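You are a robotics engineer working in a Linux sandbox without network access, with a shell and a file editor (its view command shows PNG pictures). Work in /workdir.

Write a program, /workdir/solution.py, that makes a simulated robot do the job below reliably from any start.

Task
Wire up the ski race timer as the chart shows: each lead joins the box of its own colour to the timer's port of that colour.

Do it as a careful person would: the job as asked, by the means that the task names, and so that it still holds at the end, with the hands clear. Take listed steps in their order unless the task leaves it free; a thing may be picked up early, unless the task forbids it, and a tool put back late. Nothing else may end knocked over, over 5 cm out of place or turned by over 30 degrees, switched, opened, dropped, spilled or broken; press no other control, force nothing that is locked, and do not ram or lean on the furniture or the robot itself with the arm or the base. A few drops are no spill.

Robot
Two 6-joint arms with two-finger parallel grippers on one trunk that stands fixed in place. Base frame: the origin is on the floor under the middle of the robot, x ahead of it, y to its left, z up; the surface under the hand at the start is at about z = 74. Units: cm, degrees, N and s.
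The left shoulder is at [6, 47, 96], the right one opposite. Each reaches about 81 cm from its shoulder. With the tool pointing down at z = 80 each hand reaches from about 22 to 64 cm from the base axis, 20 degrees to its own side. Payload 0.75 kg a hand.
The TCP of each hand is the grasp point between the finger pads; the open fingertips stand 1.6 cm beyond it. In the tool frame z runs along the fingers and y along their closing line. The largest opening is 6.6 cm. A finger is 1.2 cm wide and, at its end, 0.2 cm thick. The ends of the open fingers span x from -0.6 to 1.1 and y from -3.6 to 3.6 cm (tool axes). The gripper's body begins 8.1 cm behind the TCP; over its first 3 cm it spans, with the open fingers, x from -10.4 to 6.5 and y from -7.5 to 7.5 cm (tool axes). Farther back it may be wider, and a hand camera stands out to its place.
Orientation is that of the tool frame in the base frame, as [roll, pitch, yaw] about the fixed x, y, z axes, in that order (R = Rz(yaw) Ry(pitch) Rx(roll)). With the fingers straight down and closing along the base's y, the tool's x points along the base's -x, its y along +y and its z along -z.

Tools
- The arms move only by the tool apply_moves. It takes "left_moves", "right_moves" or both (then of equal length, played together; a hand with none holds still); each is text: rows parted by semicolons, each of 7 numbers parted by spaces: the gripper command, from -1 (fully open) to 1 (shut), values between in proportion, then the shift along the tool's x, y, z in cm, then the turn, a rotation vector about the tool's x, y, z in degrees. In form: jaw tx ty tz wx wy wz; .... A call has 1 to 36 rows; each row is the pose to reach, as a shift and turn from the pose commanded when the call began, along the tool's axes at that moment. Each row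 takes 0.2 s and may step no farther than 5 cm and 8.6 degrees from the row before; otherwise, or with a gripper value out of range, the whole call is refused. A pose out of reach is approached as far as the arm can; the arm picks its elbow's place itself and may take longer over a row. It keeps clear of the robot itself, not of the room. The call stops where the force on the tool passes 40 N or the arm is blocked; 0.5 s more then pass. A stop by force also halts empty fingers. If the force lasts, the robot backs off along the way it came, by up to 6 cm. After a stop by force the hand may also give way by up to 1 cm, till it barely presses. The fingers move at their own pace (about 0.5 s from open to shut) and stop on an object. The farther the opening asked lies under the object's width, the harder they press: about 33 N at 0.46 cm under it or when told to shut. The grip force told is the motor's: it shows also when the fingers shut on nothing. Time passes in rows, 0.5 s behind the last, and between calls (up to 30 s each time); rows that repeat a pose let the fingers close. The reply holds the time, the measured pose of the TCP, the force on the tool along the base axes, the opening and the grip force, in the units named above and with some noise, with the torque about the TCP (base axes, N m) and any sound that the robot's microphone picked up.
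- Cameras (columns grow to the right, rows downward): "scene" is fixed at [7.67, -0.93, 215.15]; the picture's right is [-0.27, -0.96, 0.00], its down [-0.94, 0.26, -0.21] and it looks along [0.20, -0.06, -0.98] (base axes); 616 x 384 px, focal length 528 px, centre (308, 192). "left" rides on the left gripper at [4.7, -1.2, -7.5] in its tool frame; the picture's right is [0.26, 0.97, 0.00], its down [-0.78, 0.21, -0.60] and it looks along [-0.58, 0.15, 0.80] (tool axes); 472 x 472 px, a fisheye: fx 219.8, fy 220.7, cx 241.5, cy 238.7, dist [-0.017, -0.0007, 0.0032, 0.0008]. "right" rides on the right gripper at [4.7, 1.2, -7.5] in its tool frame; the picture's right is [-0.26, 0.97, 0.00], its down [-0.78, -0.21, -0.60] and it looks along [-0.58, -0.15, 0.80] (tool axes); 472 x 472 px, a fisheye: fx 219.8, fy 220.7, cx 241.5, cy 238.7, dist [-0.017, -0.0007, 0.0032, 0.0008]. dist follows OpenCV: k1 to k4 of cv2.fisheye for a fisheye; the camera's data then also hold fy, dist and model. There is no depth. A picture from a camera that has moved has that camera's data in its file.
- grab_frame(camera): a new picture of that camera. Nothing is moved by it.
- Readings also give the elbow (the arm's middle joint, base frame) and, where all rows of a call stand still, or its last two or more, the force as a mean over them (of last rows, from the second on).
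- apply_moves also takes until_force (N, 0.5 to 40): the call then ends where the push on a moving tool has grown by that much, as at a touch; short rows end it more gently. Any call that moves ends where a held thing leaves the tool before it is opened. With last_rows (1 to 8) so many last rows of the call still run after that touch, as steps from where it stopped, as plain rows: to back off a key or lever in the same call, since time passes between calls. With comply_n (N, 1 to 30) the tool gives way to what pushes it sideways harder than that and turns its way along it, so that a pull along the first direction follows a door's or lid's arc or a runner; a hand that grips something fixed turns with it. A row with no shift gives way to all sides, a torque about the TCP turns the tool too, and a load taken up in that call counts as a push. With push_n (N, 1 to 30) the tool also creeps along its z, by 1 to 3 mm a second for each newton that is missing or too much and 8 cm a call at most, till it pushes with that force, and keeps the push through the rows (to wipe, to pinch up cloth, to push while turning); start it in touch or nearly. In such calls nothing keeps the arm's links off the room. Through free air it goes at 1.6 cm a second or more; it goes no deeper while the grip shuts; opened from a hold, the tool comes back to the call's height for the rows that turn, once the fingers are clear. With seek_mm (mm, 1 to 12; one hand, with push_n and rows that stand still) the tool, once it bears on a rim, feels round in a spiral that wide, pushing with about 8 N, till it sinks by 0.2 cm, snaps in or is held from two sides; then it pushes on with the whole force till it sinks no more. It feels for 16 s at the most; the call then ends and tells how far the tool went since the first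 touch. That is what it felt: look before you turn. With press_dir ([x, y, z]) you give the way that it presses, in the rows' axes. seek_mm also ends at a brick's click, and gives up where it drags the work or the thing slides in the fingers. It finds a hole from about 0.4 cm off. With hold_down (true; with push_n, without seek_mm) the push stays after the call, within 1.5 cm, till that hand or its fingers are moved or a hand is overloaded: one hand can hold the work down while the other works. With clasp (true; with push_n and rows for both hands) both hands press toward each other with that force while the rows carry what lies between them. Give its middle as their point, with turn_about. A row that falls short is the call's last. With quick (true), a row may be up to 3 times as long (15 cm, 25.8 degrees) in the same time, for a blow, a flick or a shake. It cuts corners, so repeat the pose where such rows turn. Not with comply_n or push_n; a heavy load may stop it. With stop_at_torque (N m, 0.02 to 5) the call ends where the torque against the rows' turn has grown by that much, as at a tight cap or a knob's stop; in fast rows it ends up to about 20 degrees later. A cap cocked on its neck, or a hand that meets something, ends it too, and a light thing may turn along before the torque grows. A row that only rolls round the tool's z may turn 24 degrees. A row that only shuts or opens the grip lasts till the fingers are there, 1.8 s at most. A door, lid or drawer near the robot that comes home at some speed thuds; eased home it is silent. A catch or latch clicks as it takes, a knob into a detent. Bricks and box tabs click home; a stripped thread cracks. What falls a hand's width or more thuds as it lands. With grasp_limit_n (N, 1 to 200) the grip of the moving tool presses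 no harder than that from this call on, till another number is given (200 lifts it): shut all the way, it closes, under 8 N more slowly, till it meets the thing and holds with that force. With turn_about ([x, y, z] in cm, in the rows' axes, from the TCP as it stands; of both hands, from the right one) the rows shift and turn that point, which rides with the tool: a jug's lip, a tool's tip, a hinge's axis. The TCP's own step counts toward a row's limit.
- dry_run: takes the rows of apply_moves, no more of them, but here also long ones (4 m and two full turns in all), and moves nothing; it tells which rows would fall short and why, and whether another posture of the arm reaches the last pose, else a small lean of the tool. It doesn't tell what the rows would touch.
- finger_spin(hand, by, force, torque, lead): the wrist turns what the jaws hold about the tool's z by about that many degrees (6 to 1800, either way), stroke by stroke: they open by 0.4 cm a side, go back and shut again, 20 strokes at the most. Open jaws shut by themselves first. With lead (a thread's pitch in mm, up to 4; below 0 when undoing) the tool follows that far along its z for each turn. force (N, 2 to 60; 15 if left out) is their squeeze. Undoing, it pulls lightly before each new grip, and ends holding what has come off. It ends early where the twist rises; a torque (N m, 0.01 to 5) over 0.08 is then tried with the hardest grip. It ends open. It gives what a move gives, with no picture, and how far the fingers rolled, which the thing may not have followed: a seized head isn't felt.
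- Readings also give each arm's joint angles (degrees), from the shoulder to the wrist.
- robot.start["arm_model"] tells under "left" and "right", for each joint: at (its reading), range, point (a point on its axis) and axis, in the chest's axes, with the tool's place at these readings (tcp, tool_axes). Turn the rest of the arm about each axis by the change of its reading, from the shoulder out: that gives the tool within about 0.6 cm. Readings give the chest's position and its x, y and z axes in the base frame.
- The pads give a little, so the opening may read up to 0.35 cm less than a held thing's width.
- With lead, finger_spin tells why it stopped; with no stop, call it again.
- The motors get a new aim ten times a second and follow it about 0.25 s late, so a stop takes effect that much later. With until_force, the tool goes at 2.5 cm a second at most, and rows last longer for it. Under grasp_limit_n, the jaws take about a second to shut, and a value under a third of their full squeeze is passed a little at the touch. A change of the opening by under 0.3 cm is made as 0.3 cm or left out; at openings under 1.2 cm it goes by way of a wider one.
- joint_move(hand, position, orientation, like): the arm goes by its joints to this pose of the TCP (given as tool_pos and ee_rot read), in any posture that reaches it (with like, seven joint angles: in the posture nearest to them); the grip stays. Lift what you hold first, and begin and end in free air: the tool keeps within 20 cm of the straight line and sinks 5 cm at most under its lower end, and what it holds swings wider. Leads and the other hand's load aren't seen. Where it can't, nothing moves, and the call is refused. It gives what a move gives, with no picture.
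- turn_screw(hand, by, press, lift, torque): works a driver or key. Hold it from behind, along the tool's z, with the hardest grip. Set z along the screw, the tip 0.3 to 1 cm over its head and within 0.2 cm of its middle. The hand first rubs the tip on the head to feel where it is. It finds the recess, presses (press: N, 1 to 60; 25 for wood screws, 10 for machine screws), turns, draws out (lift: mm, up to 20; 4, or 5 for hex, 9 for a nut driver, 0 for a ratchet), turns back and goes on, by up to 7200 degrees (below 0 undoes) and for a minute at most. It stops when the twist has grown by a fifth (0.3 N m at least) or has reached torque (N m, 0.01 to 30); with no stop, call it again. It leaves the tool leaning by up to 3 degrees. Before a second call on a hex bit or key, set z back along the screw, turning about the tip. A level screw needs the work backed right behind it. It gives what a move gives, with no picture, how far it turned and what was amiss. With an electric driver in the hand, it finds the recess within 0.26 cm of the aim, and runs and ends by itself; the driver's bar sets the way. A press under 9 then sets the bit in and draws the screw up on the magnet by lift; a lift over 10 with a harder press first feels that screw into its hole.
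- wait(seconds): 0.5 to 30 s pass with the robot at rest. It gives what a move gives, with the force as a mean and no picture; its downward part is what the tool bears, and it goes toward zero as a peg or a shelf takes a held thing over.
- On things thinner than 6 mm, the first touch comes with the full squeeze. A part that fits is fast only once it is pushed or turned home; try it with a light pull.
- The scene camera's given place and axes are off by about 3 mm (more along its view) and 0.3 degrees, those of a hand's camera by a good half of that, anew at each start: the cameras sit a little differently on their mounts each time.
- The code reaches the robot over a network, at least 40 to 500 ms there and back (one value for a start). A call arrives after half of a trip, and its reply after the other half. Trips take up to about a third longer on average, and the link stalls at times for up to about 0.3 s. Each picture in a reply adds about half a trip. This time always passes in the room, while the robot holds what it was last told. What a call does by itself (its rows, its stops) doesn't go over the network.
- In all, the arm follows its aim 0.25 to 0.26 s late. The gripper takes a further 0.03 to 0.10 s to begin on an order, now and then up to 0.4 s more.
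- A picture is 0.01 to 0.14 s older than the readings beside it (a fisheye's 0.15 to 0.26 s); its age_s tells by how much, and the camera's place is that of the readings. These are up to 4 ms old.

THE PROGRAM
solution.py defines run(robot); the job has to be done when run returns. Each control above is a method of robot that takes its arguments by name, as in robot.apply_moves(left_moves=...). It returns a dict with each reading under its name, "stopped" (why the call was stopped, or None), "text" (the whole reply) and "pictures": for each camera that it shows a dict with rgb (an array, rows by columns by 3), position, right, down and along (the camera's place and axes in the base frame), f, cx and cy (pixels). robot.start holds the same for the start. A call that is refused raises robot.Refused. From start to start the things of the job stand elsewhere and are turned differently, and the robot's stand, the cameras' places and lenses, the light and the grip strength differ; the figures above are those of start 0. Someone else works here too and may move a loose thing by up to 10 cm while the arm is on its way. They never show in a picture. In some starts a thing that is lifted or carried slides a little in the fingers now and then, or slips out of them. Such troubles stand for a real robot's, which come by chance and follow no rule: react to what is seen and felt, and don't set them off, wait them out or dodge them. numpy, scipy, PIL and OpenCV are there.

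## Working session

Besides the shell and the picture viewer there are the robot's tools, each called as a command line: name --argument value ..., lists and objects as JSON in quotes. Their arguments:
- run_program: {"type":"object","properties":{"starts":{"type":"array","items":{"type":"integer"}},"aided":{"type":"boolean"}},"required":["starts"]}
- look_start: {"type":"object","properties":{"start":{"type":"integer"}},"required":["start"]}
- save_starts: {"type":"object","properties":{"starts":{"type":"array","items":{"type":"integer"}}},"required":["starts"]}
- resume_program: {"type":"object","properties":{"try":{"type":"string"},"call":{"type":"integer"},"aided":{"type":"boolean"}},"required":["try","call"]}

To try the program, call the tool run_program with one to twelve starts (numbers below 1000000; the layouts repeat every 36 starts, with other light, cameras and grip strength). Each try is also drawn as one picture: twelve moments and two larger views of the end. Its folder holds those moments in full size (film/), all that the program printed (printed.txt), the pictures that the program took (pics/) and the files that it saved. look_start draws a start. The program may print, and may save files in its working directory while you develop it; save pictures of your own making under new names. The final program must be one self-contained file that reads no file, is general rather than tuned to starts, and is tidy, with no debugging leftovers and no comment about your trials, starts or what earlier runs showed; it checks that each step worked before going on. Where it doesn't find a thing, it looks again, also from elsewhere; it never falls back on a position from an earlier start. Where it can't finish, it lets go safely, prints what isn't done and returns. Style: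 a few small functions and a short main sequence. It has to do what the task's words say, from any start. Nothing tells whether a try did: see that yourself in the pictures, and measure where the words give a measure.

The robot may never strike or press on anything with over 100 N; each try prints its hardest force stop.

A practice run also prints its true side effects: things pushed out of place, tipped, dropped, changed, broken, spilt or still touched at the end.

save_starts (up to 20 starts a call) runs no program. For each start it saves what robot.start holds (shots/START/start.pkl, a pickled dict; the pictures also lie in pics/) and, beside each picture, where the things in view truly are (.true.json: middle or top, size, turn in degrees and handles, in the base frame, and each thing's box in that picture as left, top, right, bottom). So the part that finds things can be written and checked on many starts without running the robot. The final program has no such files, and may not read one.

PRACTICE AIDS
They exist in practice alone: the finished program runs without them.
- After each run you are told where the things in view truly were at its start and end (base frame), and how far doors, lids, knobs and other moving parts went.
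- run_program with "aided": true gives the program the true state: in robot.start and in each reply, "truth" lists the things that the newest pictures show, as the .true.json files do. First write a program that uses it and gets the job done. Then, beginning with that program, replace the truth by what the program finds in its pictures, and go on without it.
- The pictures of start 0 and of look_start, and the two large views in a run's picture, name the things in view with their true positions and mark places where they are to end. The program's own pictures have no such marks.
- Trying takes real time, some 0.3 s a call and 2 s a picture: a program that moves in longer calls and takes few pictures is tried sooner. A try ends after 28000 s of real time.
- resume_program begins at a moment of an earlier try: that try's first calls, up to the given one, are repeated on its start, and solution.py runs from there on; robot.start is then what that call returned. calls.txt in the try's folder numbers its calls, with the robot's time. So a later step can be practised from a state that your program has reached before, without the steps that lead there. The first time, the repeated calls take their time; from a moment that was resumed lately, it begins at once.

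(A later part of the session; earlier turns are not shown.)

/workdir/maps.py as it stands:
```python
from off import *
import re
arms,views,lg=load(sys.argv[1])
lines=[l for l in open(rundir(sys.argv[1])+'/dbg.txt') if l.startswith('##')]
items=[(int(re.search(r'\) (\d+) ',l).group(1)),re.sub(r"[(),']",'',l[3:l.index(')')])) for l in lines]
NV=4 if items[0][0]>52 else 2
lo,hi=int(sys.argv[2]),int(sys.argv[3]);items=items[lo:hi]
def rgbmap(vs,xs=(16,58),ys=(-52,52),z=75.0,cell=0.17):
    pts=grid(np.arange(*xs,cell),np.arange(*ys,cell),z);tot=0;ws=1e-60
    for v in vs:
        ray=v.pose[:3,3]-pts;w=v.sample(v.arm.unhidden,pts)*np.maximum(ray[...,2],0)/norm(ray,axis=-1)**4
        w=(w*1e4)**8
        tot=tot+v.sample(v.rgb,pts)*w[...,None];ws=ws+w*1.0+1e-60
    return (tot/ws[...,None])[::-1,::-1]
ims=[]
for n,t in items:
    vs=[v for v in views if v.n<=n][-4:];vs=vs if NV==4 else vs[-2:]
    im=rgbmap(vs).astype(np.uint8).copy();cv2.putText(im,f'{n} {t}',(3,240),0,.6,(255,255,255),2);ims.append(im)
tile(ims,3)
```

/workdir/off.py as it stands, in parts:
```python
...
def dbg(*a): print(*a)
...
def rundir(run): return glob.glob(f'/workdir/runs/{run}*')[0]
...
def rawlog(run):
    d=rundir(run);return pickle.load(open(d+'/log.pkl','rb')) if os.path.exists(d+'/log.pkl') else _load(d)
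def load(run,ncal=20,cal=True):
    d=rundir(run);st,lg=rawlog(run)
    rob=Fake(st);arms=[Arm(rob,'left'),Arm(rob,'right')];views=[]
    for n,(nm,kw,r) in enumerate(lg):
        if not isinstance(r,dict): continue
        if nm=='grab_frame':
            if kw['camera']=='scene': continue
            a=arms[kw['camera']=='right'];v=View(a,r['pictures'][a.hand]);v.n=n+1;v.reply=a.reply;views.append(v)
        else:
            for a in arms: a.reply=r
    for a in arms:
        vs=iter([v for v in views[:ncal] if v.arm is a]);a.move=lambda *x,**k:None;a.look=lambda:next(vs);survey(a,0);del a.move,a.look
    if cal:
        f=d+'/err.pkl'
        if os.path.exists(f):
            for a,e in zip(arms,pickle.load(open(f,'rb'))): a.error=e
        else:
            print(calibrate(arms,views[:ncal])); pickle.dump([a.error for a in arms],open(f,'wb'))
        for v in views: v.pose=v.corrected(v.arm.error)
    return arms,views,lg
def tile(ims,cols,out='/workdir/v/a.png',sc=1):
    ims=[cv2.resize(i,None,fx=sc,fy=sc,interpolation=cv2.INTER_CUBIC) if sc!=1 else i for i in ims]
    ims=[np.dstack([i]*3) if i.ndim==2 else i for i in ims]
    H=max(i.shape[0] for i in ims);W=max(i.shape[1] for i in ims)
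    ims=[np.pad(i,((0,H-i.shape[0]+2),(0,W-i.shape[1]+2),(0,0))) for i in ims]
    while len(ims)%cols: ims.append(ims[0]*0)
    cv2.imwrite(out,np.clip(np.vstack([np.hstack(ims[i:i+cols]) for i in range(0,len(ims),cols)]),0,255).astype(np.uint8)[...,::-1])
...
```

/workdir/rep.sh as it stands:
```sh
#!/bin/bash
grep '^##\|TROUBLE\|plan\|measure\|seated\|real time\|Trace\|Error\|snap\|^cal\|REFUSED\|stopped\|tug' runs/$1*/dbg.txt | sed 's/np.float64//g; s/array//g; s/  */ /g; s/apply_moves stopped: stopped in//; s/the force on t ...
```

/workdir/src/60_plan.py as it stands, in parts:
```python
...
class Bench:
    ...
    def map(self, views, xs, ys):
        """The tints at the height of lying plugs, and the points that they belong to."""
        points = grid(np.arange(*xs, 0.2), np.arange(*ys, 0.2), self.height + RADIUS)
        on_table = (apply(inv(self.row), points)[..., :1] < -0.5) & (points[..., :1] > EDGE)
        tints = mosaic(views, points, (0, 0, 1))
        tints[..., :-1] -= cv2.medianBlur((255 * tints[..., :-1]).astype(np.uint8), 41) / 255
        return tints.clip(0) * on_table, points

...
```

```bash
cd /workdir; for f in runs/030_*/dbg.txt; do echo -n "${f:14:2} tugs $(grep -c TUG $f) steps $(grep -c '  plan' $f): "; grep TROUBLE $f | sed 's/ [0-9]*$//; s/TROUBLE//' | sort | uniq -c | tr '\n' ';' | tr -s ' '; echo; done; echo; for s in 18 19 20 26 28; do echo == $s; grep 'seated\|snap\|^##' runs/030_start$s/dbg.txt | sed 's/^\(## ([^)]*)\).*/\1/; s/^ *push \([0-9]*\) \([0-9]*\) \[ *\([0-9.]*\).*/snap F\2 d\3/; s/^ *seated \([0-9]*\) [0-9.]* \([0-9.]*\).*/seat\1=\2/' | uniq | tr '\n' ' ' | sed "s/## /\n/g; s/[(),']//g"; echo; done
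```

```text
18 tugs 4 steps 26:  1 the left hand holds no plug; 1 the plug lies badly in the hand; 1 the right hand holds no plug;
19 tugs 0 steps 18:  1 the plug lies badly in the hand; 1 the right hand holds no plug;
20 tugs 1 steps 24:  3 the left arm did not get to its goal; 1 the plug is held down; 1 the right arm did not get to its goal;
21 tugs 0 steps 17:  1 the right hand holds no plug;
22 tugs 0 steps 14:  2 the plug lies badly in the hand;
23 tugs 0 steps 17:  2 the left arm did not get to its goal; 1 the plug lies badly in the hand;
24 tugs 1 steps 26:  1 the green plug cannot be grasped as it lies; 1 the red plug cannot be grasped as it lies; 2 the red plug is not where it was seen; 1 the right arm did not get to its goal; 2 the right hand holds no plug;
25 tugs 1 steps 26:  2 a cord is caught with the plug; 1 the blue plug is not where it was seen; 4 the left arm did not get to its goal; 1 the red cord is not where it was seen;
26 tugs 1 steps 21:  1 the left arm did not get to its goal; 1 the left hand holds no plug; 1 the plug lies badly in the hand;
27 tugs 0 steps 17:  7 no red plug lies where it can be grasped; 2 the plug lies badly in the hand;
28 tugs 0 steps 15:  1 the plug lies badly in the hand;
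29 tugs 2 steps 19:  1 the right arm did not get to its goal;

== 18

yellow port snap F24 d2.99 seat125=2.91 
blue port seat191=2.32 snap F20 d2.88 seat205=2.88 
blue box snap F21 d3.23 seat284=2.88 
yellow box snap F28 d3.23 seat430=2.97 
green port snap F21 d3.17 seat492=3.05 
green box snap F22 d3.36 seat631=3.05 
red port seat699=2.63 seat718=2.65 seat737=2.67 seat753=2.29 
red box snap F21 d3.07 seat832=2.86 
end end 
== 19

yellow port snap F18 d3.15 seat137=3.06 
blue port snap F14 d3.07 seat205=2.95 
blue box snap F21 d2.99 seat266=2.91 
yellow box snap F18 d3.51 seat336=2.96 
green port seat485=2.74 snap F20 d3.01 seat499=2.65 
green box snap F21 d3.01 seat568=3.04 
red port snap F21 d3.18 seat639=2.97 
red box snap F18 d3.13 seat683=3.01 
end end 
== 20

yellow port snap F17 d2.92 seat84=2.9 
blue port snap F18 d3.07 seat282=3.03 
blue box snap F18 d3.01 seat402=3.04 
yellow box snap F21 d3. seat500=2.98 
green port snap F33 d3.1 seat546=3.04 
green box snap F33 d3.58 seat620=3.18 
red port snap F21 d3.22 seat686=3.04 
red box snap F40 d2.98 seat810=2.92 
end end 
== 26

yellow port snap F25 d3.13 seat115=2.99 
blue port seat188=2.53 snap F12 d3.03 seat200=2.96 
blue box snap F21 d3.01 seat269=2.92 
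yellow box snap F24 d2.84 seat339=2.98 
green port seat440=2.36 snap F40 d3.02 seat459=2.78 
green box snap F21 d3.15 seat552=3.02 
red port snap F25 d3.17 seat622=2.89 
red box snap F21 d3.01 seat766=3.01 
end end 
== 28

yellow port snap F21 d3.14 seat103=3.0 
blue port snap F26 d3.24 seat166=3.15 
blue box snap F21 d3.12 seat228=2.96 
yellow box snap F24 d3.16 seat290=3.02 
green port snap F40 d3.22 seat336=2.99 
green box snap F21 d3.35 seat376=3.11 
red port snap F14 d3.13 seat436=2.95 
red box snap F22 d3.34 seat524=3.06 
end end 
```

```bash
cd /workdir; ./rep.sh 030_start27 130 | grep -v 'seated\|measure\|push\|FORCE\|^ tug' | sed 's/), (.*//' | tail -n 26; python3 maps.py 030_start27 0 18 | tail -1
```

```text
 TROUBLE the plug lies badly in the hand 444
## ('red', 'port') 450 [(0.88, 31.1, 10.8, -100
 plan left red [31.1 10.8] (30, 0, 0) None 
 TROUBLE the plug lies badly in the hand 468
## ('red', 'port') 474 [(0.88, 42.5, 14.8, -80
 plan left red [31.5 10.4] (10, 0, 0) (([30.3, -4. ]), -105) 
## ('red', 'port') 496 [(0.9, 29.9, -2.2, -70
 plan left red [29.9 -2.2] (10, 0, 0) (([30.3, -2. ]), -105) 
## ('red', 'port') 518 [(0.8, 30.1, -1.8, -80
 plan left red [30.1 -1.8] (30, 0, 0) None 
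## ('red', 'box') 558 [(0.46, 42.7, 14.6, 60
 TROUBLE no red plug lies where it can be grasped 558
## ('red', 'box') 564 [(0.27, 42.7, 14.6, -100
 TROUBLE no red plug lies where it can be grasped 564
## ('red', 'box') 570 [(0.45, 42.7, 14.2, 70
 TROUBLE no red plug lies where it can be grasped 570
## ('red', 'box') 576 [(0.44, 42.7, 14.6, 60
 TROUBLE no red plug lies where it can be grasped 576
## ('red', 'box') 582 [(0.28, 42.7, 14.6, -100
 TROUBLE no red plug lies where it can be grasped 582
## ('red', 'box') 588 [(0.45, 42.7, 14.2, 70
 TROUBLE no red plug lies where it can be grasped 588
## ('red', 'box') 594 [(0.43, 42.7, 14.6, 60
 TROUBLE no red plug lies where it can be grasped 594
## ('end', 'end') 600 
real time 2176 calls 600
None
```

View /workdir/v/a.png

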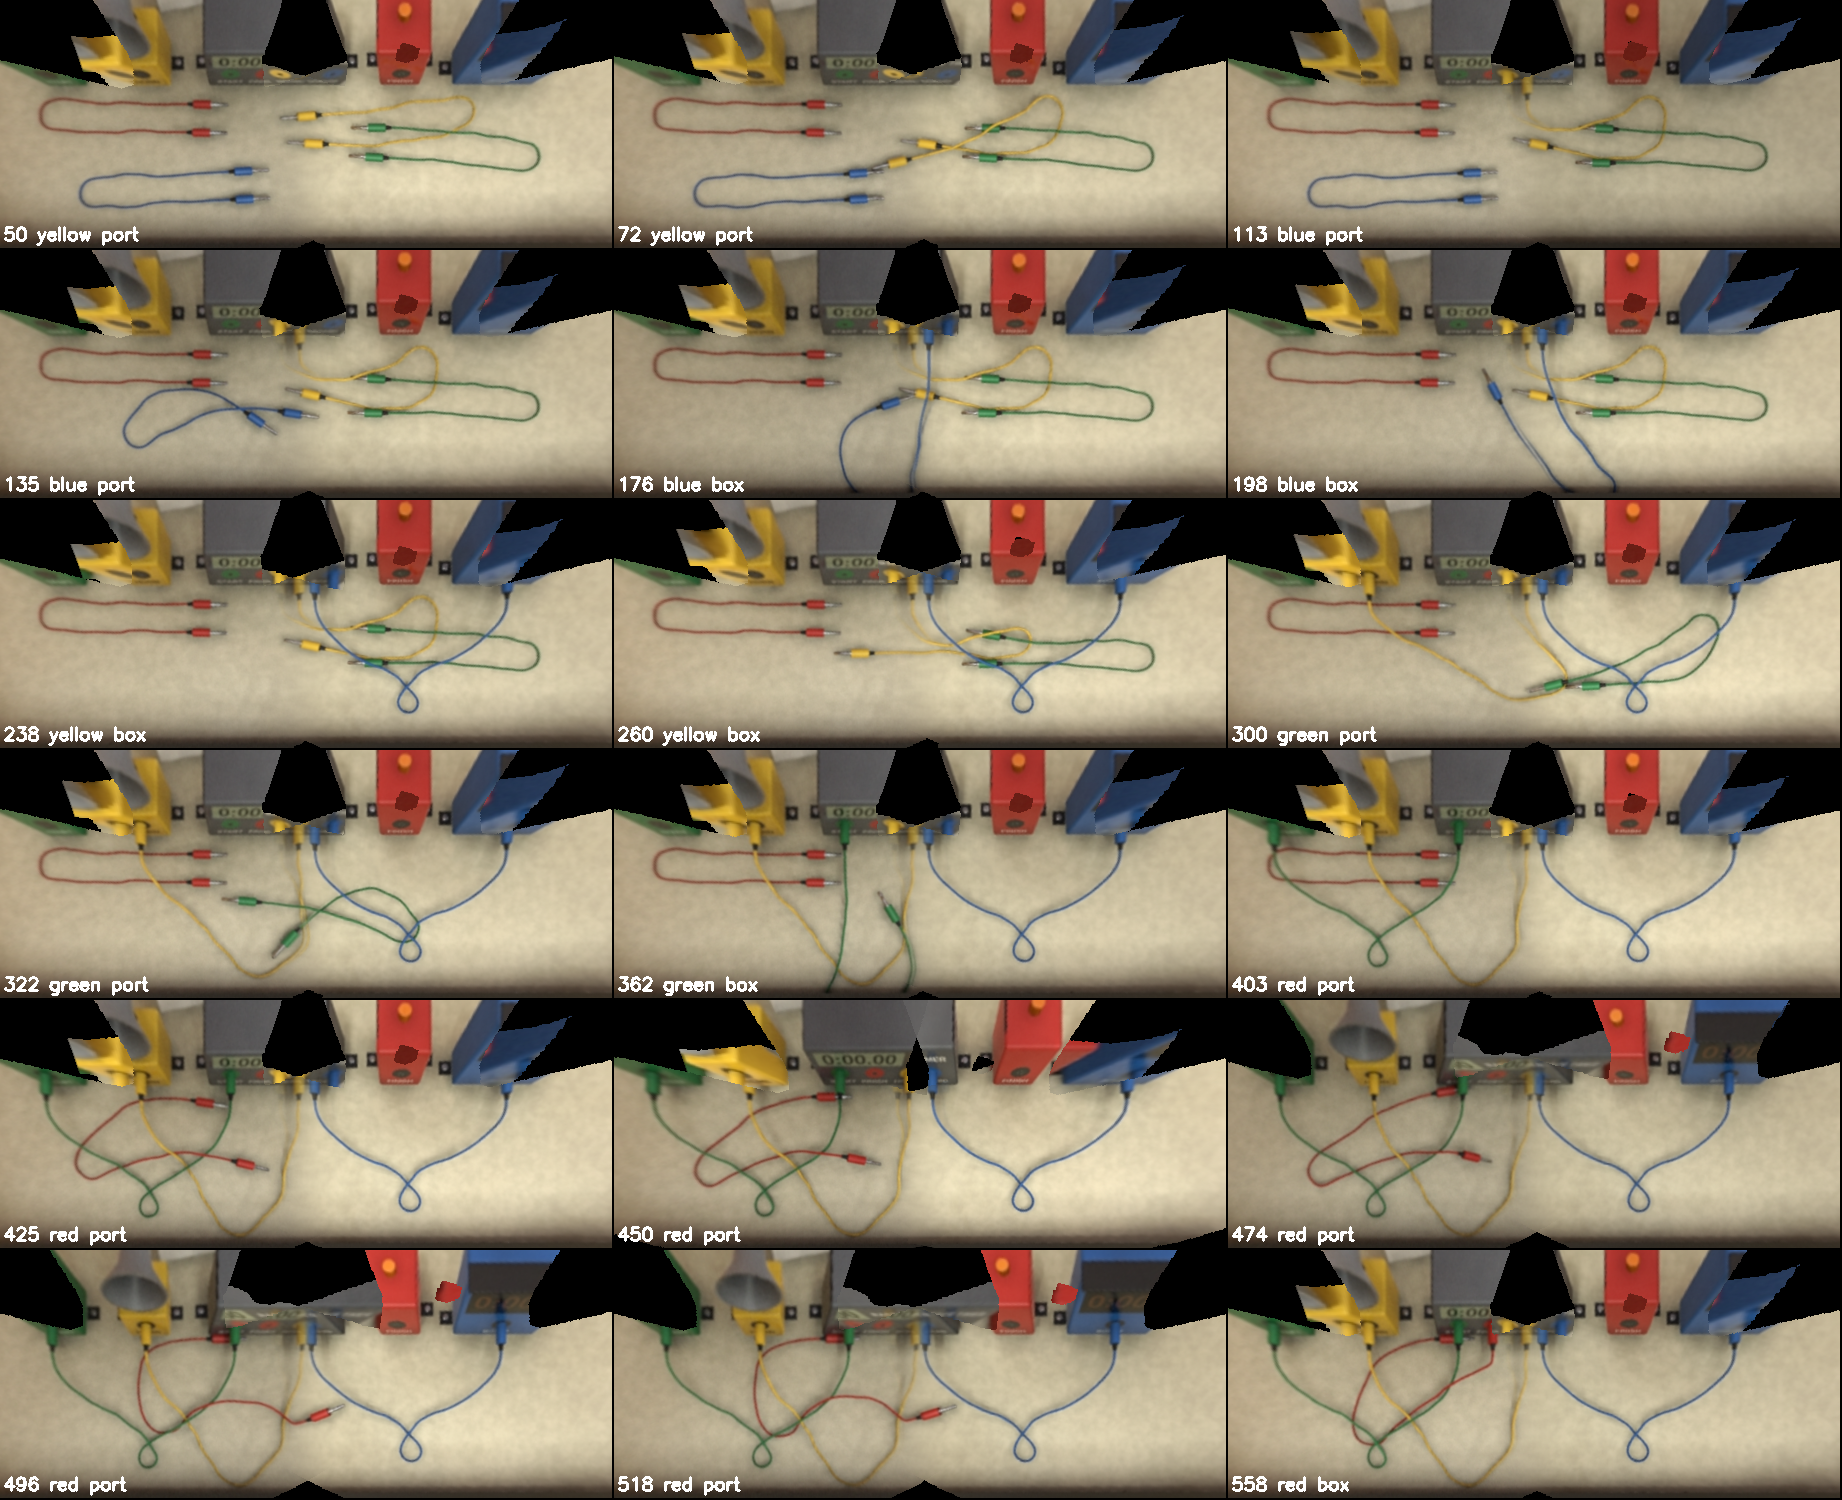

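```bash
cd /workdir; grep -B1 'lies badly' runs/030_*/dbg.txt | grep measure | cut -c14-130; cat pics.py; cat > w13.py <<'E'
from off import *
import re
ims=[]
for f in sorted(glob.glob('runs/030_*/dbg.txt')):
    L=open(f).read().split('\n');ns=[int(L[i-1].split()[1]) for i,l in enumerate(L) if 'lies badly' in l]
    if not ns: continue
    st,lg=rawlog(f.split('/')[1])
    for n in ns:
        r=lg[n-1][2];im=r['pictures'][lg[n-1][1]['camera']]['rgb'][::-1,::-1].copy()[:,:];cv2.putText(im,f'{f[14:16]} {n}',(5,20),0,.7,(255,255,255),2);ims.append(im)
tile(ims,4,sc=0.95)
E
python3 w13.py
```

```text
t18/dbg.txt-  measure 651 0.35 held [-1.06 -0.23 -0.39] [-0.05  2.53  2.42] socket [0.   0.   0.02] q [ 60.14  43.12 
t19/dbg.txt-  measure 360 0.46 held [-0.65  0.06 -0.38] [ 0.   -0.34  0.07] socket [ 0.    0.11 -0.01] q [ 57.1   48.
t22/dbg.txt-  measure 352 0.27 held [-0.07  0.09  0.14] [ -0.38 -23.43  -1.83] socket [ 0.    0.08 -0.03] q [ 29.44  
t22/dbg.txt-  measure 376 0.38 held [-0.17  0.1  -0.17] [ 0.11 15.98 -0.77] socket [ 0.   -0.    0.02] q [ 29.5    9.
t23/dbg.txt-  measure 467 0.32 held [-1.03  0.03  0.05] [ 0.   -1.46  0.04] socket [ 0.   -0.06 -0.07] q [ 61.61  45.
t26/dbg.txt-  measure 363 0.32 held [-1.09  0.02 -0.53] [ 0.    3.17 -0.06] socket [-0.   -0.05  0.03] q [53.81 47.16
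t27/dbg.txt-  measure 437 0.41 held [-0.9   0.09  0.17] [ 0.08  8.31 -1.06] socket [ 0.    0.16 -0.  ] q [ 63.07  31.
t27/dbg.txt-  measure 462 0.35 held [-0.98  0.05  0.75] [-0.14 15.38  1.  ] socket [ 0.    0.06 -0.04] q [ 62.87  30.
t28/dbg.txt-  measure 480 0.4 held [-0.18 -0.03  0.26] [  0.19 -15.44   1.44] socket [ 0.   -0.01 -0.07] q [ 44.36  1
from off import *
st,lg=rawlog(sys.argv[1]); want=[int(x) for x in sys.argv[2:]]
ims=[]
for n,(nm,kw,r) in enumerate(lg):
    if nm=='grab_frame' and (not want or n+1 in want):
        im=r['pictures'][kw['camera']]['rgb'][::-1,::-1].copy(); cv2.putText(im,f"{n+1} {kw['camera']}",(3,20),0,.6,(255,255,255),2); ims.append(im)
tile(ims,4)
```

View /workdir/v/a.png

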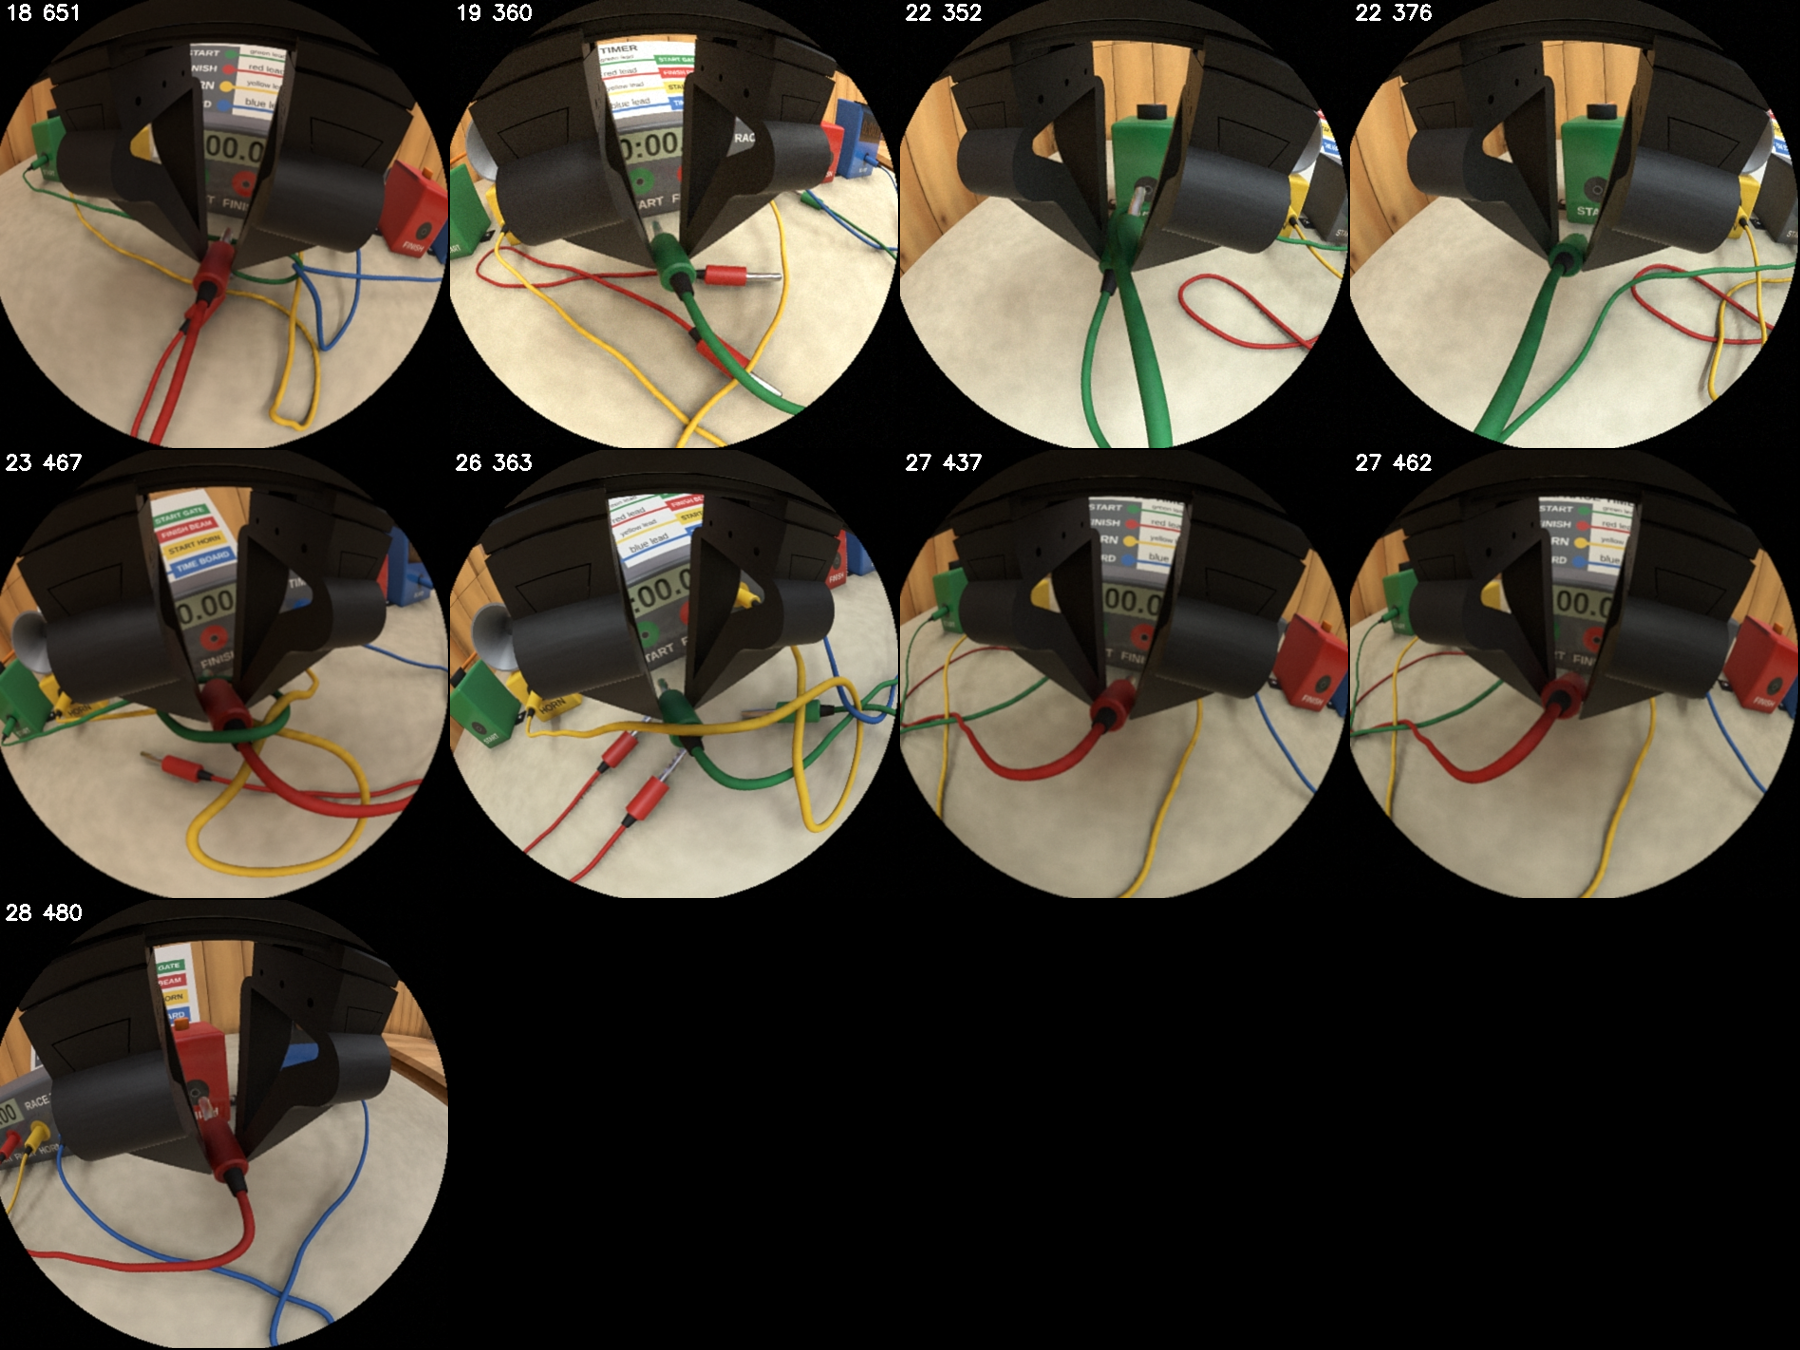

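```bash
cd /workdir; cat > w14.py <<'E'
from off import *
run,lo,hi=sys.argv[1],int(sys.argv[2]),int(sys.argv[3])
import re
for l in open(rundir(run)+'/dbg.txt'):
    m=re.match(r' *(push|pull|seated|measure|sweep|call) (\d+)',l)
    if m and lo<=int(m[2])<=hi: print(re.sub(r' +',' ',l.replace('apply_moves stopped: stopped in','').replace('the force on the tool passed its limit at',''))[:125 if m[1]!='call' else 45].rstrip())
E
python3 w14.py 030_start18 670 760; echo; python3 w14.py 030_start19 455 500; echo;  python3 w14.py 030_start26 410 460; cat > w15.py <<'E'
from off import *
run,name,y=sys.argv[1],sys.argv[2],float(sys.argv[3])
st,lg=rawlog(run);last=None
for n,(nm,kw,r) in enumerate(lg):
    if isinstance(r,dict):
        for t in r.get('truth') or []:
            if name in t.get('name','') and 'plug' in t['name'] and abs(t['middle'][1]-y)<.3 and abs(t['middle'][2]-78.5)<.3 and t['middle']!=last:
                last=t['middle'];print(n+1,last,end='; ')
        if r.get('heard') and last: print(n+1,r['heard'],end='; ')
print()
E
python3 w15.py 030_start18 red 2.6; python3 w15.py 030_start19 green -2.2;  python3 w15.py 030_start20 yellow 16.5; python3 w15.py 030_start26 green 2.8; python3 w15.py 030_start28 green 7.8
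```

```text
 measure 675 0.39 held [-0.21 -0.11 0.02] [ 0. 0.63 -0.59] socket [ 0. 0.04 -0.03] q [ 60.09 43.3 73.02 -20.11 58.31 67.73]
 sweep 684 0.15 [ 0.48 -0.02 0.12] [-7.9, 7.5, 1.2]
 sweep 685 0.08 [0.66 0. 0.14] [-5.1, 1.1, -0.5]
 push 686 8 [ 0.99 -0.01 0.27] [-0.68 -0.39 0.2 ] [-8.1, 1.0, 0.9] 1.34 None
 push 687 12 [ 1.24 -0.03 0.15] [-0.5 -0.02 0.08] [-10.0, -1.2, 2.7] 1.34 None
 push 688 16 [ 1.7 -0.05 0.09] [-0.68 -0.33 0.09] [-15.7, 0.7, 0.0] 1.34 None
 push 689 20 [ 2.1 -0.04 0.04] [-0.43 -0.25 0.12] [-19.8, -0.6, 0.1] 1.34 None
 push 690 24 [ 2.43 -0.12 0.07] [-0.52 -0.28 -0.14] [-22.2, -1.5, 1.3] 1.33 None
 push 691 28 [ 2.75 -0.11 0.06] [-0.44 -0.29 0. ] [-28.0, 3.8, -0.4] 1.33 None
 push 692 32 [ 2.83 -0.17 0.02] [-0.18 -0.18 0.24] [-29.4, 1.6, 3.7] 1.33 None
 push 693 36 [ 2.88 -0.17 0.03] [-0.35 -0.28 0.24] [-30.9, 2.3, 3.1] 1.33 None
 push 694 40 [ 2.93 -0.18 0.01] [-0.35 -0.38 0.25] [-23.8, -6.2, 5.8] 1.33 None
 seated 699 0.44 2.63 [-1.87 -0.11 0.01] [ 0. -0.02 0.18]
 push 705 8 [ 2.65 -0.15 -0.07] [-0.16 0.37 0.17] [-13.4, 5.8, 4.0] 1.33 None
 push 706 12 [ 2.66 -0.18 -0.07] [-0.33 0.39 0.47] [-15.8, 0.3, 4.8] 1.33 None
 push 707 16 [ 2.68 -0.22 -0.11] [-0.34 0.28 0.17] [-21.7, 3.8, 4.4] 1.33 None
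 push 708 20 [ 2.7 -0.23 -0.09] [-0.42 0.28 0.22] [-23.7, -0.1, 4.2] 1.33 None
 push 709 24 [ 2.73 -0.27 -0.1 ] [-0.42 0.37 0.02] [-24.3, -4.4, 4.8] 1.33 None
 push 710 28 [ 2.79 -0.26 -0.05] [-0.34 0.17 0.07] [-29.8, 2.2, 3.1] 1.33 None
 call 711 row 8 (left hand): 40 N (the readin
 push 711 32 [ 2.76 -0.14 -0.06] [0.01 0.36 0.26] [-2.5, 3.6, 1.6] 1.33 None
 push 712 36 [ 2.81 -0.3 -0.06] [-0.27 -0.14 -0.26] [-31.9, 3.8, 4.3] 1.33 None
 push 713 40 [ 2.82 -0.29 -0.06] [-0.27 -0.13 -0.17] [-33.3, 5.9, 4.0] 1.33 None
 seated 718 0.43 2.65 [-1.85 -0.07 0.02] [ 0. -0.19 0.04]
 push 724 8 [ 2.7 -0.03 -0.05] [-0.07 0.2 0.08] [-18.1, 9.8, 9.3] 1.33 None
 push 725 12 [ 2.73 -0.05 -0.07] [0.11 0.4 0.26] [-28.6, 17.5, 7.8] 1.33 None
 push 726 16 [ 2.75 -0.04 -0.11] [0.12 0.49 0.06] [-20.9, 0.0, 10.3] 1.33 None
 push 727 20 [ 2.84 -0.08 -0.12] [ 0.01 0.09 -0.07] [-28.0, 6.0, 9.5] 1.33 None
 call 728 row 8 (left hand): 40 N (the readin
 push 728 24 [ 2.84 -0.04 -0.08] [ 0.11 0.28 -0.13] [-0.9, 2.1, 0.6] 1.33 None
 push 729 28 [ 2.94 -0.11 -0.09] [-0.08 0.1 0.08] [-31.3, 3.9, 6.1] 1.33 None
 push 730 32 [ 2.99 -0.13 -0.08] [ 0. -0.01 -0.07] [-34.2, 6.7, 5.2] 1.33 None
 call 731 row 8 (left hand): 40 N (the readin
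 push 731 36 [ 2.99 0. -0.08] [ 0.27 -0.02 0.08] [-2.9, 3.8, 2.0] 1.33 None
 call 732 row 5 (left hand): 40 N (the readin
 push 732 40 [ 2.98 -0.01 -0.08] [ 0.36 0.07 -0.08] [-3.6, 5.0, 0.7] 1.33 None
 seated 737 0.43 2.67 [-1.83 -0.13 -0.01] [ 0. -0.09 0.44]
 pull 743 8 [ 2.66 -0.15 -0.17] None
 pull 744 12 [ 2.64 -0.13 -0.19] None
 pull 745 16 [ 2.62 -0.11 -0.17] None
 pull 746 20 [ 2.57 -0.11 -0.15] None
 pull 747 24 [ 2.47 -0.11 -0.18] None
 pull 748 28 [ 2.4 -0.1 -0.22] None
 seated 753 0.42 2.29 [-2.21 -0.1 0.01] [ 0. -0.22 0.05]
 push 759 8 [ 2.37 -0.06 0. ] [0.02 0.45 0.02] [-15.3, 4.5, 7.6] 1.33 None
 push 760 12 [ 2.6 -0.04 0. ] [-0.16 0.16 0.13] [-20.6, 8.0, 3.8] 1.33 None

 measure 462 0.44 held [-0.23 0.05 0.04] [-0. 3.7 0.05] socket [ 0. 0.03 -0.01] q [ 56.92 48.22 63.49 -19.73 59.19 65.42]
 sweep 471 0.15 [ 0.87 -0.02 0.13] [-7.1, -6.1, 0.7]
 push 472 8 [ 1.21 -0.1 0.06] [-0.19 -0. 0.42] [-12.3, -8.0, -1.3] 1.35 None
 push 473 12 [ 1.75 -0.08 0.08] [ 0.06 -0.09 0.12] [-13.4, -4.4, 0.1] 1.35 None
 push 474 13 [ 2.06 -0.05 0.02] [0. 0.01 0.29] [-17.0, -5.9, 0.4] 1.35 None
 push 475 17 [ 2.48 -0.03 0.03] [ 0.09 -0.39 0.26] [-17.0, -1.6, -1.6] 1.35 None
 push 476 21 [ 2.93 -0.03 -0.01] [ 0.03 -0.29 0.24] [-19.0, 5.8, 2.8] 1.35 None
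 call 477 row 3 (right hand): 40 N (the readi
 push 477 25 [2.95 0. 0.07] [-0.12 0.03 0.07] [-7.4, -8.1, 2.2] 1.35 None
 call 478 row 5 (right hand): 40 N (the readi
 push 478 29 [ 2.92 -0. 0.07] [-0.13 0.14 -0.12] [-5.2, -8.6, -0.2] 1.35 None
 push 479 33 [ 3.06 -0. -0.03] [ 0.19 -0.28 -0.03] [-25.2, 4.6, 6.0] 1.35 None
 call 480 row 9 (right hand): 40 N (the readi
 push 480 37 [3.08 0.03 0.01] [-0.05 0.15 -0.35] [-1.7, 1.1, 4.1] 1.35 None
 seated 485 0.43 2.74 [-1.76 0.01 0.02] [-0. -0.15 -0.05]
 push 491 8 [ 2.77 -0. -0.03] [-0.23 0.25 0.23] [-21.7, -12.6, 3.1] 1.35 None
 push 492 12 [ 2.78 -0.04 -0.05] [-0.22 0.56 0.06] [-24.8, -12.9, 2.4] 1.35 None
 push 493 16 [ 2.83 -0.02 -0.06] [0.11 0.14 0.12] [-21.5, -2.6, 4.5] 1.35 None
 push 494 20 [ 3.01 -0.05 -0.06] [-0.06 0.15 0.04] [-33.0, -13.0, 3.4] 1.35 snap
 seated 499 0.46 2.65 [-1.85 -0. 0.02] [ 0. -0.39 0.1 ]

 measure 417 0.41 held [-0.18 0.02 -0.13] [-0. 0.28 0.36] socket [-0. -0.05 0.03] q [53.92 47.05 67.28 -5.69 44.07 63.97]
 sweep 426 0.15 [0.76 0.04 0.16] [-1.8, 0.2, 0.2]
 push 427 8 [1.18 0.06 0.11] [-0.01 -0.31 0.25] [-14.1, -7.3, 1.6] 1.33 None
 push 428 12 [1.7 0.04 0.13] [ 0.12 -0.42 0.35] [-11.7, 0.3, -1.1] 1.34 None
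 push 429 13 [ 1.88 0.06 -0.04] [-0.07 -0.09 -0.04] [-14.8, 0.9, 3.1] 1.34 None
 call 430 row 5 (right hand): 40 N (the readi
 push 430 17 [ 1.98 0.09 -0.06] [ 0.11 0.15 -0.51] [1.2, 2.6, 7.7] 1.33 None
 push 431 21 [ 1.99 0.1 -0.05] [ 0.26 -0.04 0.36] [-22.9, -2.0, -2.3] 1.33 None
 push 432 25 [ 2.14 0.1 -0.01] [ 0.17 -0.32 0.76] [-23.3, 0.5, -4.5] 1.33 None
 call 433 row 4 (right hand): 40 N (the readi
 push 433 29 [2.19 0.1 0.07] [0.19 0.01 0.16] [0.9, 1.8, 3.1] 1.33 None
 push 434 33 [2.37 0.13 0.08] [-0.32 -0.15 0.35] [-30.6, -6.8, -3.3] 1.33 None
 call 435 row 3 (right hand): 40 N (the readi
 push 435 37 [2.41 0.09 0.05] [-0.07 -0.05 -0.21] [-0.6, -0.6, 3.2] 1.33 None
 seated 440 0.45 2.36 [-2.14 -0. 0.01] [ 0. -0.2 0.05]
 push 446 8 [ 2.43 -0.21 -0.15] [-0.45 0.36 -0.12] [-8.2, 3.6, 5.5] 1.33 None
 push 447 12 [ 2.44 -0.21 -0.12] [0.15 0.21 0.09] [-18.6, -5.4, 0.7] 1.33 None
 push 448 16 [ 2.51 -0.25 -0.1 ] [-0.08 0.39 -0.14] [-23.6, -9.0, -1.4] 1.33 None
 push 449 20 [ 2.72 -0.23 -0.12] [-0.04 0.2 -0.04] [-20.0, 1.3, -1.7] 1.33 None
 call 450 row 3 (right hand): 40 N (the readi
 push 450 24 [ 2.82 -0.23 -0.01] [-0.11 0.28 -0.13] [2.2, 0.6, 2.2] 1.33 None
 call 451 row 4 (right hand): 40 N (the readi
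 push 451 28 [ 2.85 -0.24 -0.04] [ 0.03 0.35 -0.53] [3.3, 4.4, 3.0] 1.33 None
 call 452 row 4 (right hand): 40 N (the readi
 push 452 32 [ 2.94 -0.23 -0.03] [ 0. 0.28 -0.41] [1.5, 2.3, 3.2] 1.33 None
 call 453 row 5 (right hand): 40 N (the readi
 push 453 36 [ 2.97 -0.21 -0.03] [-0.01 0.34 -0.22] [0.5, 1.1, 2.5] 1.33 None
 call 454 row 4 (right hand): 40 N (the readi
 push 454 40 [ 3.02 -0.23 0. ] [-0. 0.28 -0.42] [2.1, 2.1, 1.5] 1.33 snap
 seated 459 0.43 2.78 [-1.72 0.01 0.01] [ 0. -0.11 0.03]Traceback (most recent call last):
  File "/workdir/w15.py", line 7, in <module>
    if name in t.get('name','') and 'plug' in t['name'] and abs(t['middle'][1]-y)<.3 and abs(t['middle'][2]-78.5)<.3 and t['middle']!=last:
                                                                ~^^^^^^^^^^
KeyError: 'middle'
Traceback (most recent call last):
  File "/workdir/w15.py", line 7, in <module>
    if name in t.get('name','') and 'plug' in t['name'] and abs(t['middle'][1]-y)<.3 and abs(t['middle'][2]-78.5)<.3 and t['middle']!=last:
                                                                ~^^^^^^^^^^
KeyError: 'middle'
Traceback (most recent call last):
  File "/workdir/w15.py", line 7, in <module>
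    if name in t.get('name','') and 'plug' in t['name'] and abs(t['middle'][1]-y)<.3 and abs(t['middle'][2]-78.5)<.3 and t['middle']!=last:
                                                                ~^^^^^^^^^^
KeyError: 'middle'
Traceback (most recent call last):
  File "/workdir/w15.py", line 7, in <module>
    if name in t.get('name','') and 'plug' in t['name'] and abs(t['middle'][1]-y)<.3 and abs(t['middle'][2]-78.5)<.3 and t['middle']!=last:
                                                                ~^^^^^^^^^^
KeyError: 'middle'
Traceback (most recent call last):
  File "/workdir/w15.py", line 7, in <module>
    if name in t.get('name','') and 'plug' in t['name'] and abs(t['middle'][1]-y)<.3 and abs(t['middle'][2]-78.5)<.3 and t['middle']!=last:
                                                                ~^^^^^^^^^^
KeyError: 'middle'
```

```bash
cd /workdir; python3 - <<'E'
from off import *
st,lg=rawlog('030_start28')
r=lg[335][2];print([t for t in r['truth'] if 'green' in str(t)][:4])
E
```

```text
[{'name': 'green lead', 'centre': [30.8, 6.9, 75.2], 'corners': [[19.3, 7.5, 74.3], [39.9, -1.8, 74.8], [45.1, 7.7, 78.5], [20.0, 10.5, 74.7]], 'top_z': 78.5}, {'name': 'green jack plug', 'centre': [42.1, -4.2, 74.8], 'size': [1.5, 1.5, 7.0], 'yaw': 44.0, 'tilt': 90, 'foot_top_z': [74.0, 75.6]}, {'name': 'green jack plug', 'centre': [48.4, 7.8, 78.5], 'size': [1.5, 1.5, 7.0], 'yaw': 91.0, 'tilt': 90, 'foot_top_z': [77.4, 79.6]}]
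```

```bash
cd /workdir; sed -i "s/'middle'/'centre'/g" w15.py; python3 w15.py 030_start18 red 2.6; python3 w15.py 030_start19 green -2.2;  python3 w15.py 030_start20 yellow 16.5; python3 w15.py 030_start26 green 2.8; python3 w15.py 030_start28 green 7.8; python3 w14.py 030_start18 761 775; python3 w14.py 030_start28 322 337
```

```text
678 [44.2, 2.7, 78.7]; 679 [44.6, 2.6, 78.7]; 680 [44.8, 2.8, 78.6]; 681 [45.2, 2.8, 78.6]; 682 [45.6, 2.7, 78.7]; 683 [45.8, 2.6, 78.7]; 684 [45.9, 2.6, 78.7]; 685 [46.1, 2.6, 78.6]; 686 [46.5, 2.6, 78.7]; 687 [46.7, 2.6, 78.6]; 688 [47.1, 2.6, 78.6]; 689 [47.5, 2.6, 78.5]; 690 [47.8, 2.6, 78.5]; 691 [48.1, 2.6, 78.5]; 692 [48.2, 2.6, 78.5]; 713 [48.3, 2.6, 78.5]; 714 [48.2, 2.6, 78.5]; 729 [48.3, 2.6, 78.5]; 731 [48.2, 2.6, 78.5]; 743 [48.1, 2.6, 78.5]; 747 [48.0, 2.6, 78.5]; 748 [47.9, 2.6, 78.5]; 760 [48.1, 2.6, 78.5]; 761 [48.2, 2.6, 78.5]; 764 [48.3, 2.6, 78.5]; 765 [48.2, 2.6, 78.5]; 767 [48.3, 2.6, 78.5]; 769 [48.2, 2.6, 78.5]; 827 snap; 
465 [49.0, -2.2, 78.8]; 466 [49.5, -2.1, 78.7]; 467 [49.9, -2.3, 78.5]; 468 [50.2, -2.3, 78.5]; 469 [50.5, -2.2, 78.6]; 470 [50.9, -2.2, 78.6]; 471 [51.3, -2.3, 78.6]; 472 [51.6, -2.3, 78.5]; 473 [52.1, -2.3, 78.5]; 474 [52.4, -2.2, 78.5]; 475 [52.8, -2.2, 78.5]; 476 [53.2, -2.2, 78.5]; 479 [53.3, -2.2, 78.5]; 482 [53.2, -2.2, 78.5]; 493 [53.3, -2.2, 78.5]; 494 snap; 496 [53.2, -2.2, 78.5]; 521 [53.1, -2.2, 78.5]; 563 snap; 634 snap; 678 snap; 
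483 [48.9, 16.3, 78.6]; 485 [50.2, 16.3, 78.6]; 486 [50.4, 16.3, 78.5]; 487 [50.6, 16.3, 78.5]; 489 [51.1, 16.5, 78.5]; 490 [51.5, 16.5, 78.5]; 491 [52.0, 16.5, 78.5]; 492 [52.3, 16.5, 78.5]; 493 [52.5, 16.5, 78.5]; 494 [52.9, 16.5, 78.5]; 495 [53.5, 16.5, 78.5]; 495 snap; 541 snap; 615 snap; 681 snap; 731 [53.2, 16.5, 78.5]; 805 snap; 
390 [38.0, 2.9, 78.4]; 420 [49.1, 2.7, 78.8]; 421 [49.6, 2.7, 78.6]; 422 [50.1, 2.7, 78.5]; 423 [50.5, 2.7, 78.7]; 424 [50.8, 2.8, 78.6]; 425 [51.0, 2.8, 78.6]; 426 [51.3, 2.7, 78.6]; 427 [51.7, 2.8, 78.5]; 428 [52.2, 2.8, 78.5]; 429 [52.4, 2.8, 78.5]; 430 [52.5, 2.9, 78.5]; 431 [52.5, 2.8, 78.5]; 432 [52.6, 2.8, 78.5]; 434 [52.8, 2.8, 78.5]; 435 [52.9, 2.8, 78.5]; 448 [53.0, 2.8, 78.5]; 449 [53.1, 2.8, 78.5]; 450 [53.3, 2.8, 78.5]; 454 snap; 547 snap; 617 snap; 761 snap; 
314 [44.5, 7.7, 78.7]; 315 [44.8, 7.8, 78.6]; 316 [45.2, 7.7, 78.6]; 317 [45.5, 7.5, 78.6]; 318 [45.7, 7.7, 78.6]; 321 [45.8, 7.7, 78.6]; 322 [46.0, 7.8, 78.6]; 323 [46.4, 7.7, 78.7]; 324 [46.4, 7.7, 78.6]; 325 [46.8, 7.7, 78.6]; 326 [47.0, 7.8, 78.6]; 327 [47.3, 7.8, 78.5]; 328 [47.6, 7.8, 78.5]; 329 [48.0, 7.8, 78.5]; 330 [48.3, 7.8, 78.5]; 331 [48.4, 7.8, 78.5]; 331 snap; 371 snap; 431 snap; 457 [48.2, 7.8, 78.5]; 519 snap; 
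 push 761 16 [ 2.66 -0.09 -0. ] [-0.07 0.45 0.16] [-27.7, 15.0, 5.7] 1.33 None
 push 762 20 [ 2.71 -0.07 -0.02] [-0.07 0.46 0.35] [-28.0, 4.8, 7.9] 1.33 None
 call 763 row 8 (left hand): 40 N (the readin
 push 763 24 [ 2.71 0. -0.04] [0.19 0.35 0.21] [-3.2, 3.9, 2.0] 1.33 None
 call 764 row 8 (left hand): 40 N (the readin
 push 764 28 [ 2.74 -0.02 -0.02] [0.28 0.44 0.15] [-3.3, 3.3, 3.2] 1.33 None
 call 765 row 9 (left hand): 40 N (the readin
 push 765 32 [ 2.73 -0.01 -0.01] [0.19 0.25 0.31] [-3.8, 4.9, 1.8] 1.33 None
 call 766 row 9 (left hand): 40 N (the readin
 push 766 36 [ 2.73 -0.01 -0. ] [0.18 0.05 0.22] [-3.7, 4.2, 3.6] 1.33 None
 call 767 row 7 (left hand): 40 N (the readin
 push 767 40 [ 2.75 -0.02 -0.01] [0.53 0.13 0.01] [-2.5, 4.8, 2.2] 1.33 None
 sweep 322 -0.06 [0.71 0.13 0.19] [-1.8, 5.8, 1.0]
 push 323 8 [1.04 0.15 0.34] [-0.03 -0.56 0.48] [-6.7, 0.3, -1.9] 1.34 None
 push 324 12 [1.14 0.1 0.2 ] [-0.25 -0.11 0.58] [-13.5, 0.5, 2.5] 1.36 None
 push 325 16 [1.5 0.11 0.12] [-0.41 -0.29 0.59] [-16.1, -1.1, -0.7] 1.34 None
 push 326 20 [1.8 0.13 0.11] [ 0.06 -0.25 0.11] [-16.7, 3.3, -2.0] 1.34 None
 push 327 24 [2.14 0.14 0.11] [-0.14 -0.6 0.48] [-18.7, 3.6, -1.7] 1.34 None
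 push 328 28 [2.4 0.14 0.1 ] [ 0.17 -0.39 0.25] [-19.2, 6.9, -5.5] 1.34 None
 push 329 32 [2.79 0.14 0.08] [-0.25 -0.4 0.44] [-20.6, -0.8, -4.0] 1.34 None
 push 330 36 [3.09 0.16 0.09] [-0.21 -0.56 0.43] [-24.1, -4.3, -0.6] 1.32 None
 push 331 40 [3.22 0.16 0.08] [-0.18 -0.44 0.48] [-24.8, -4.9, -1.9] 1.32 snap
 seated 336 0.45 2.99 [-1.51 0.04 0. ] [ 0. -0.3 0.24]
```

```bash
cd /workdir; cat > w16.py <<'E'
from off import *
ims=[]
for a in sys.argv[1:]:
    run,ns=a.split(':');st,lg=rawlog(run)
    for n in map(int,ns.split(',')):
        r=lg[n-1][2];im=r['pictures'][lg[n-1][1]['camera']]['rgb'][::-1,::-1][130:350,125:345].copy();im=cv2.resize((255*(im/255.)**.6).astype(np.uint8),None,fx=2,fy=2,interpolation=cv2.INTER_CUBIC);cv2.putText(im,f'{run[-2:]} {n}',(5,20),0,.7,(255,255,255),2);ims.append(im)
tile(ims,4)
E
python3 w16.py 030_start18:675,699,753 030_start19:462,485,499 030_start26:417,440
```

```text
(no output)
```

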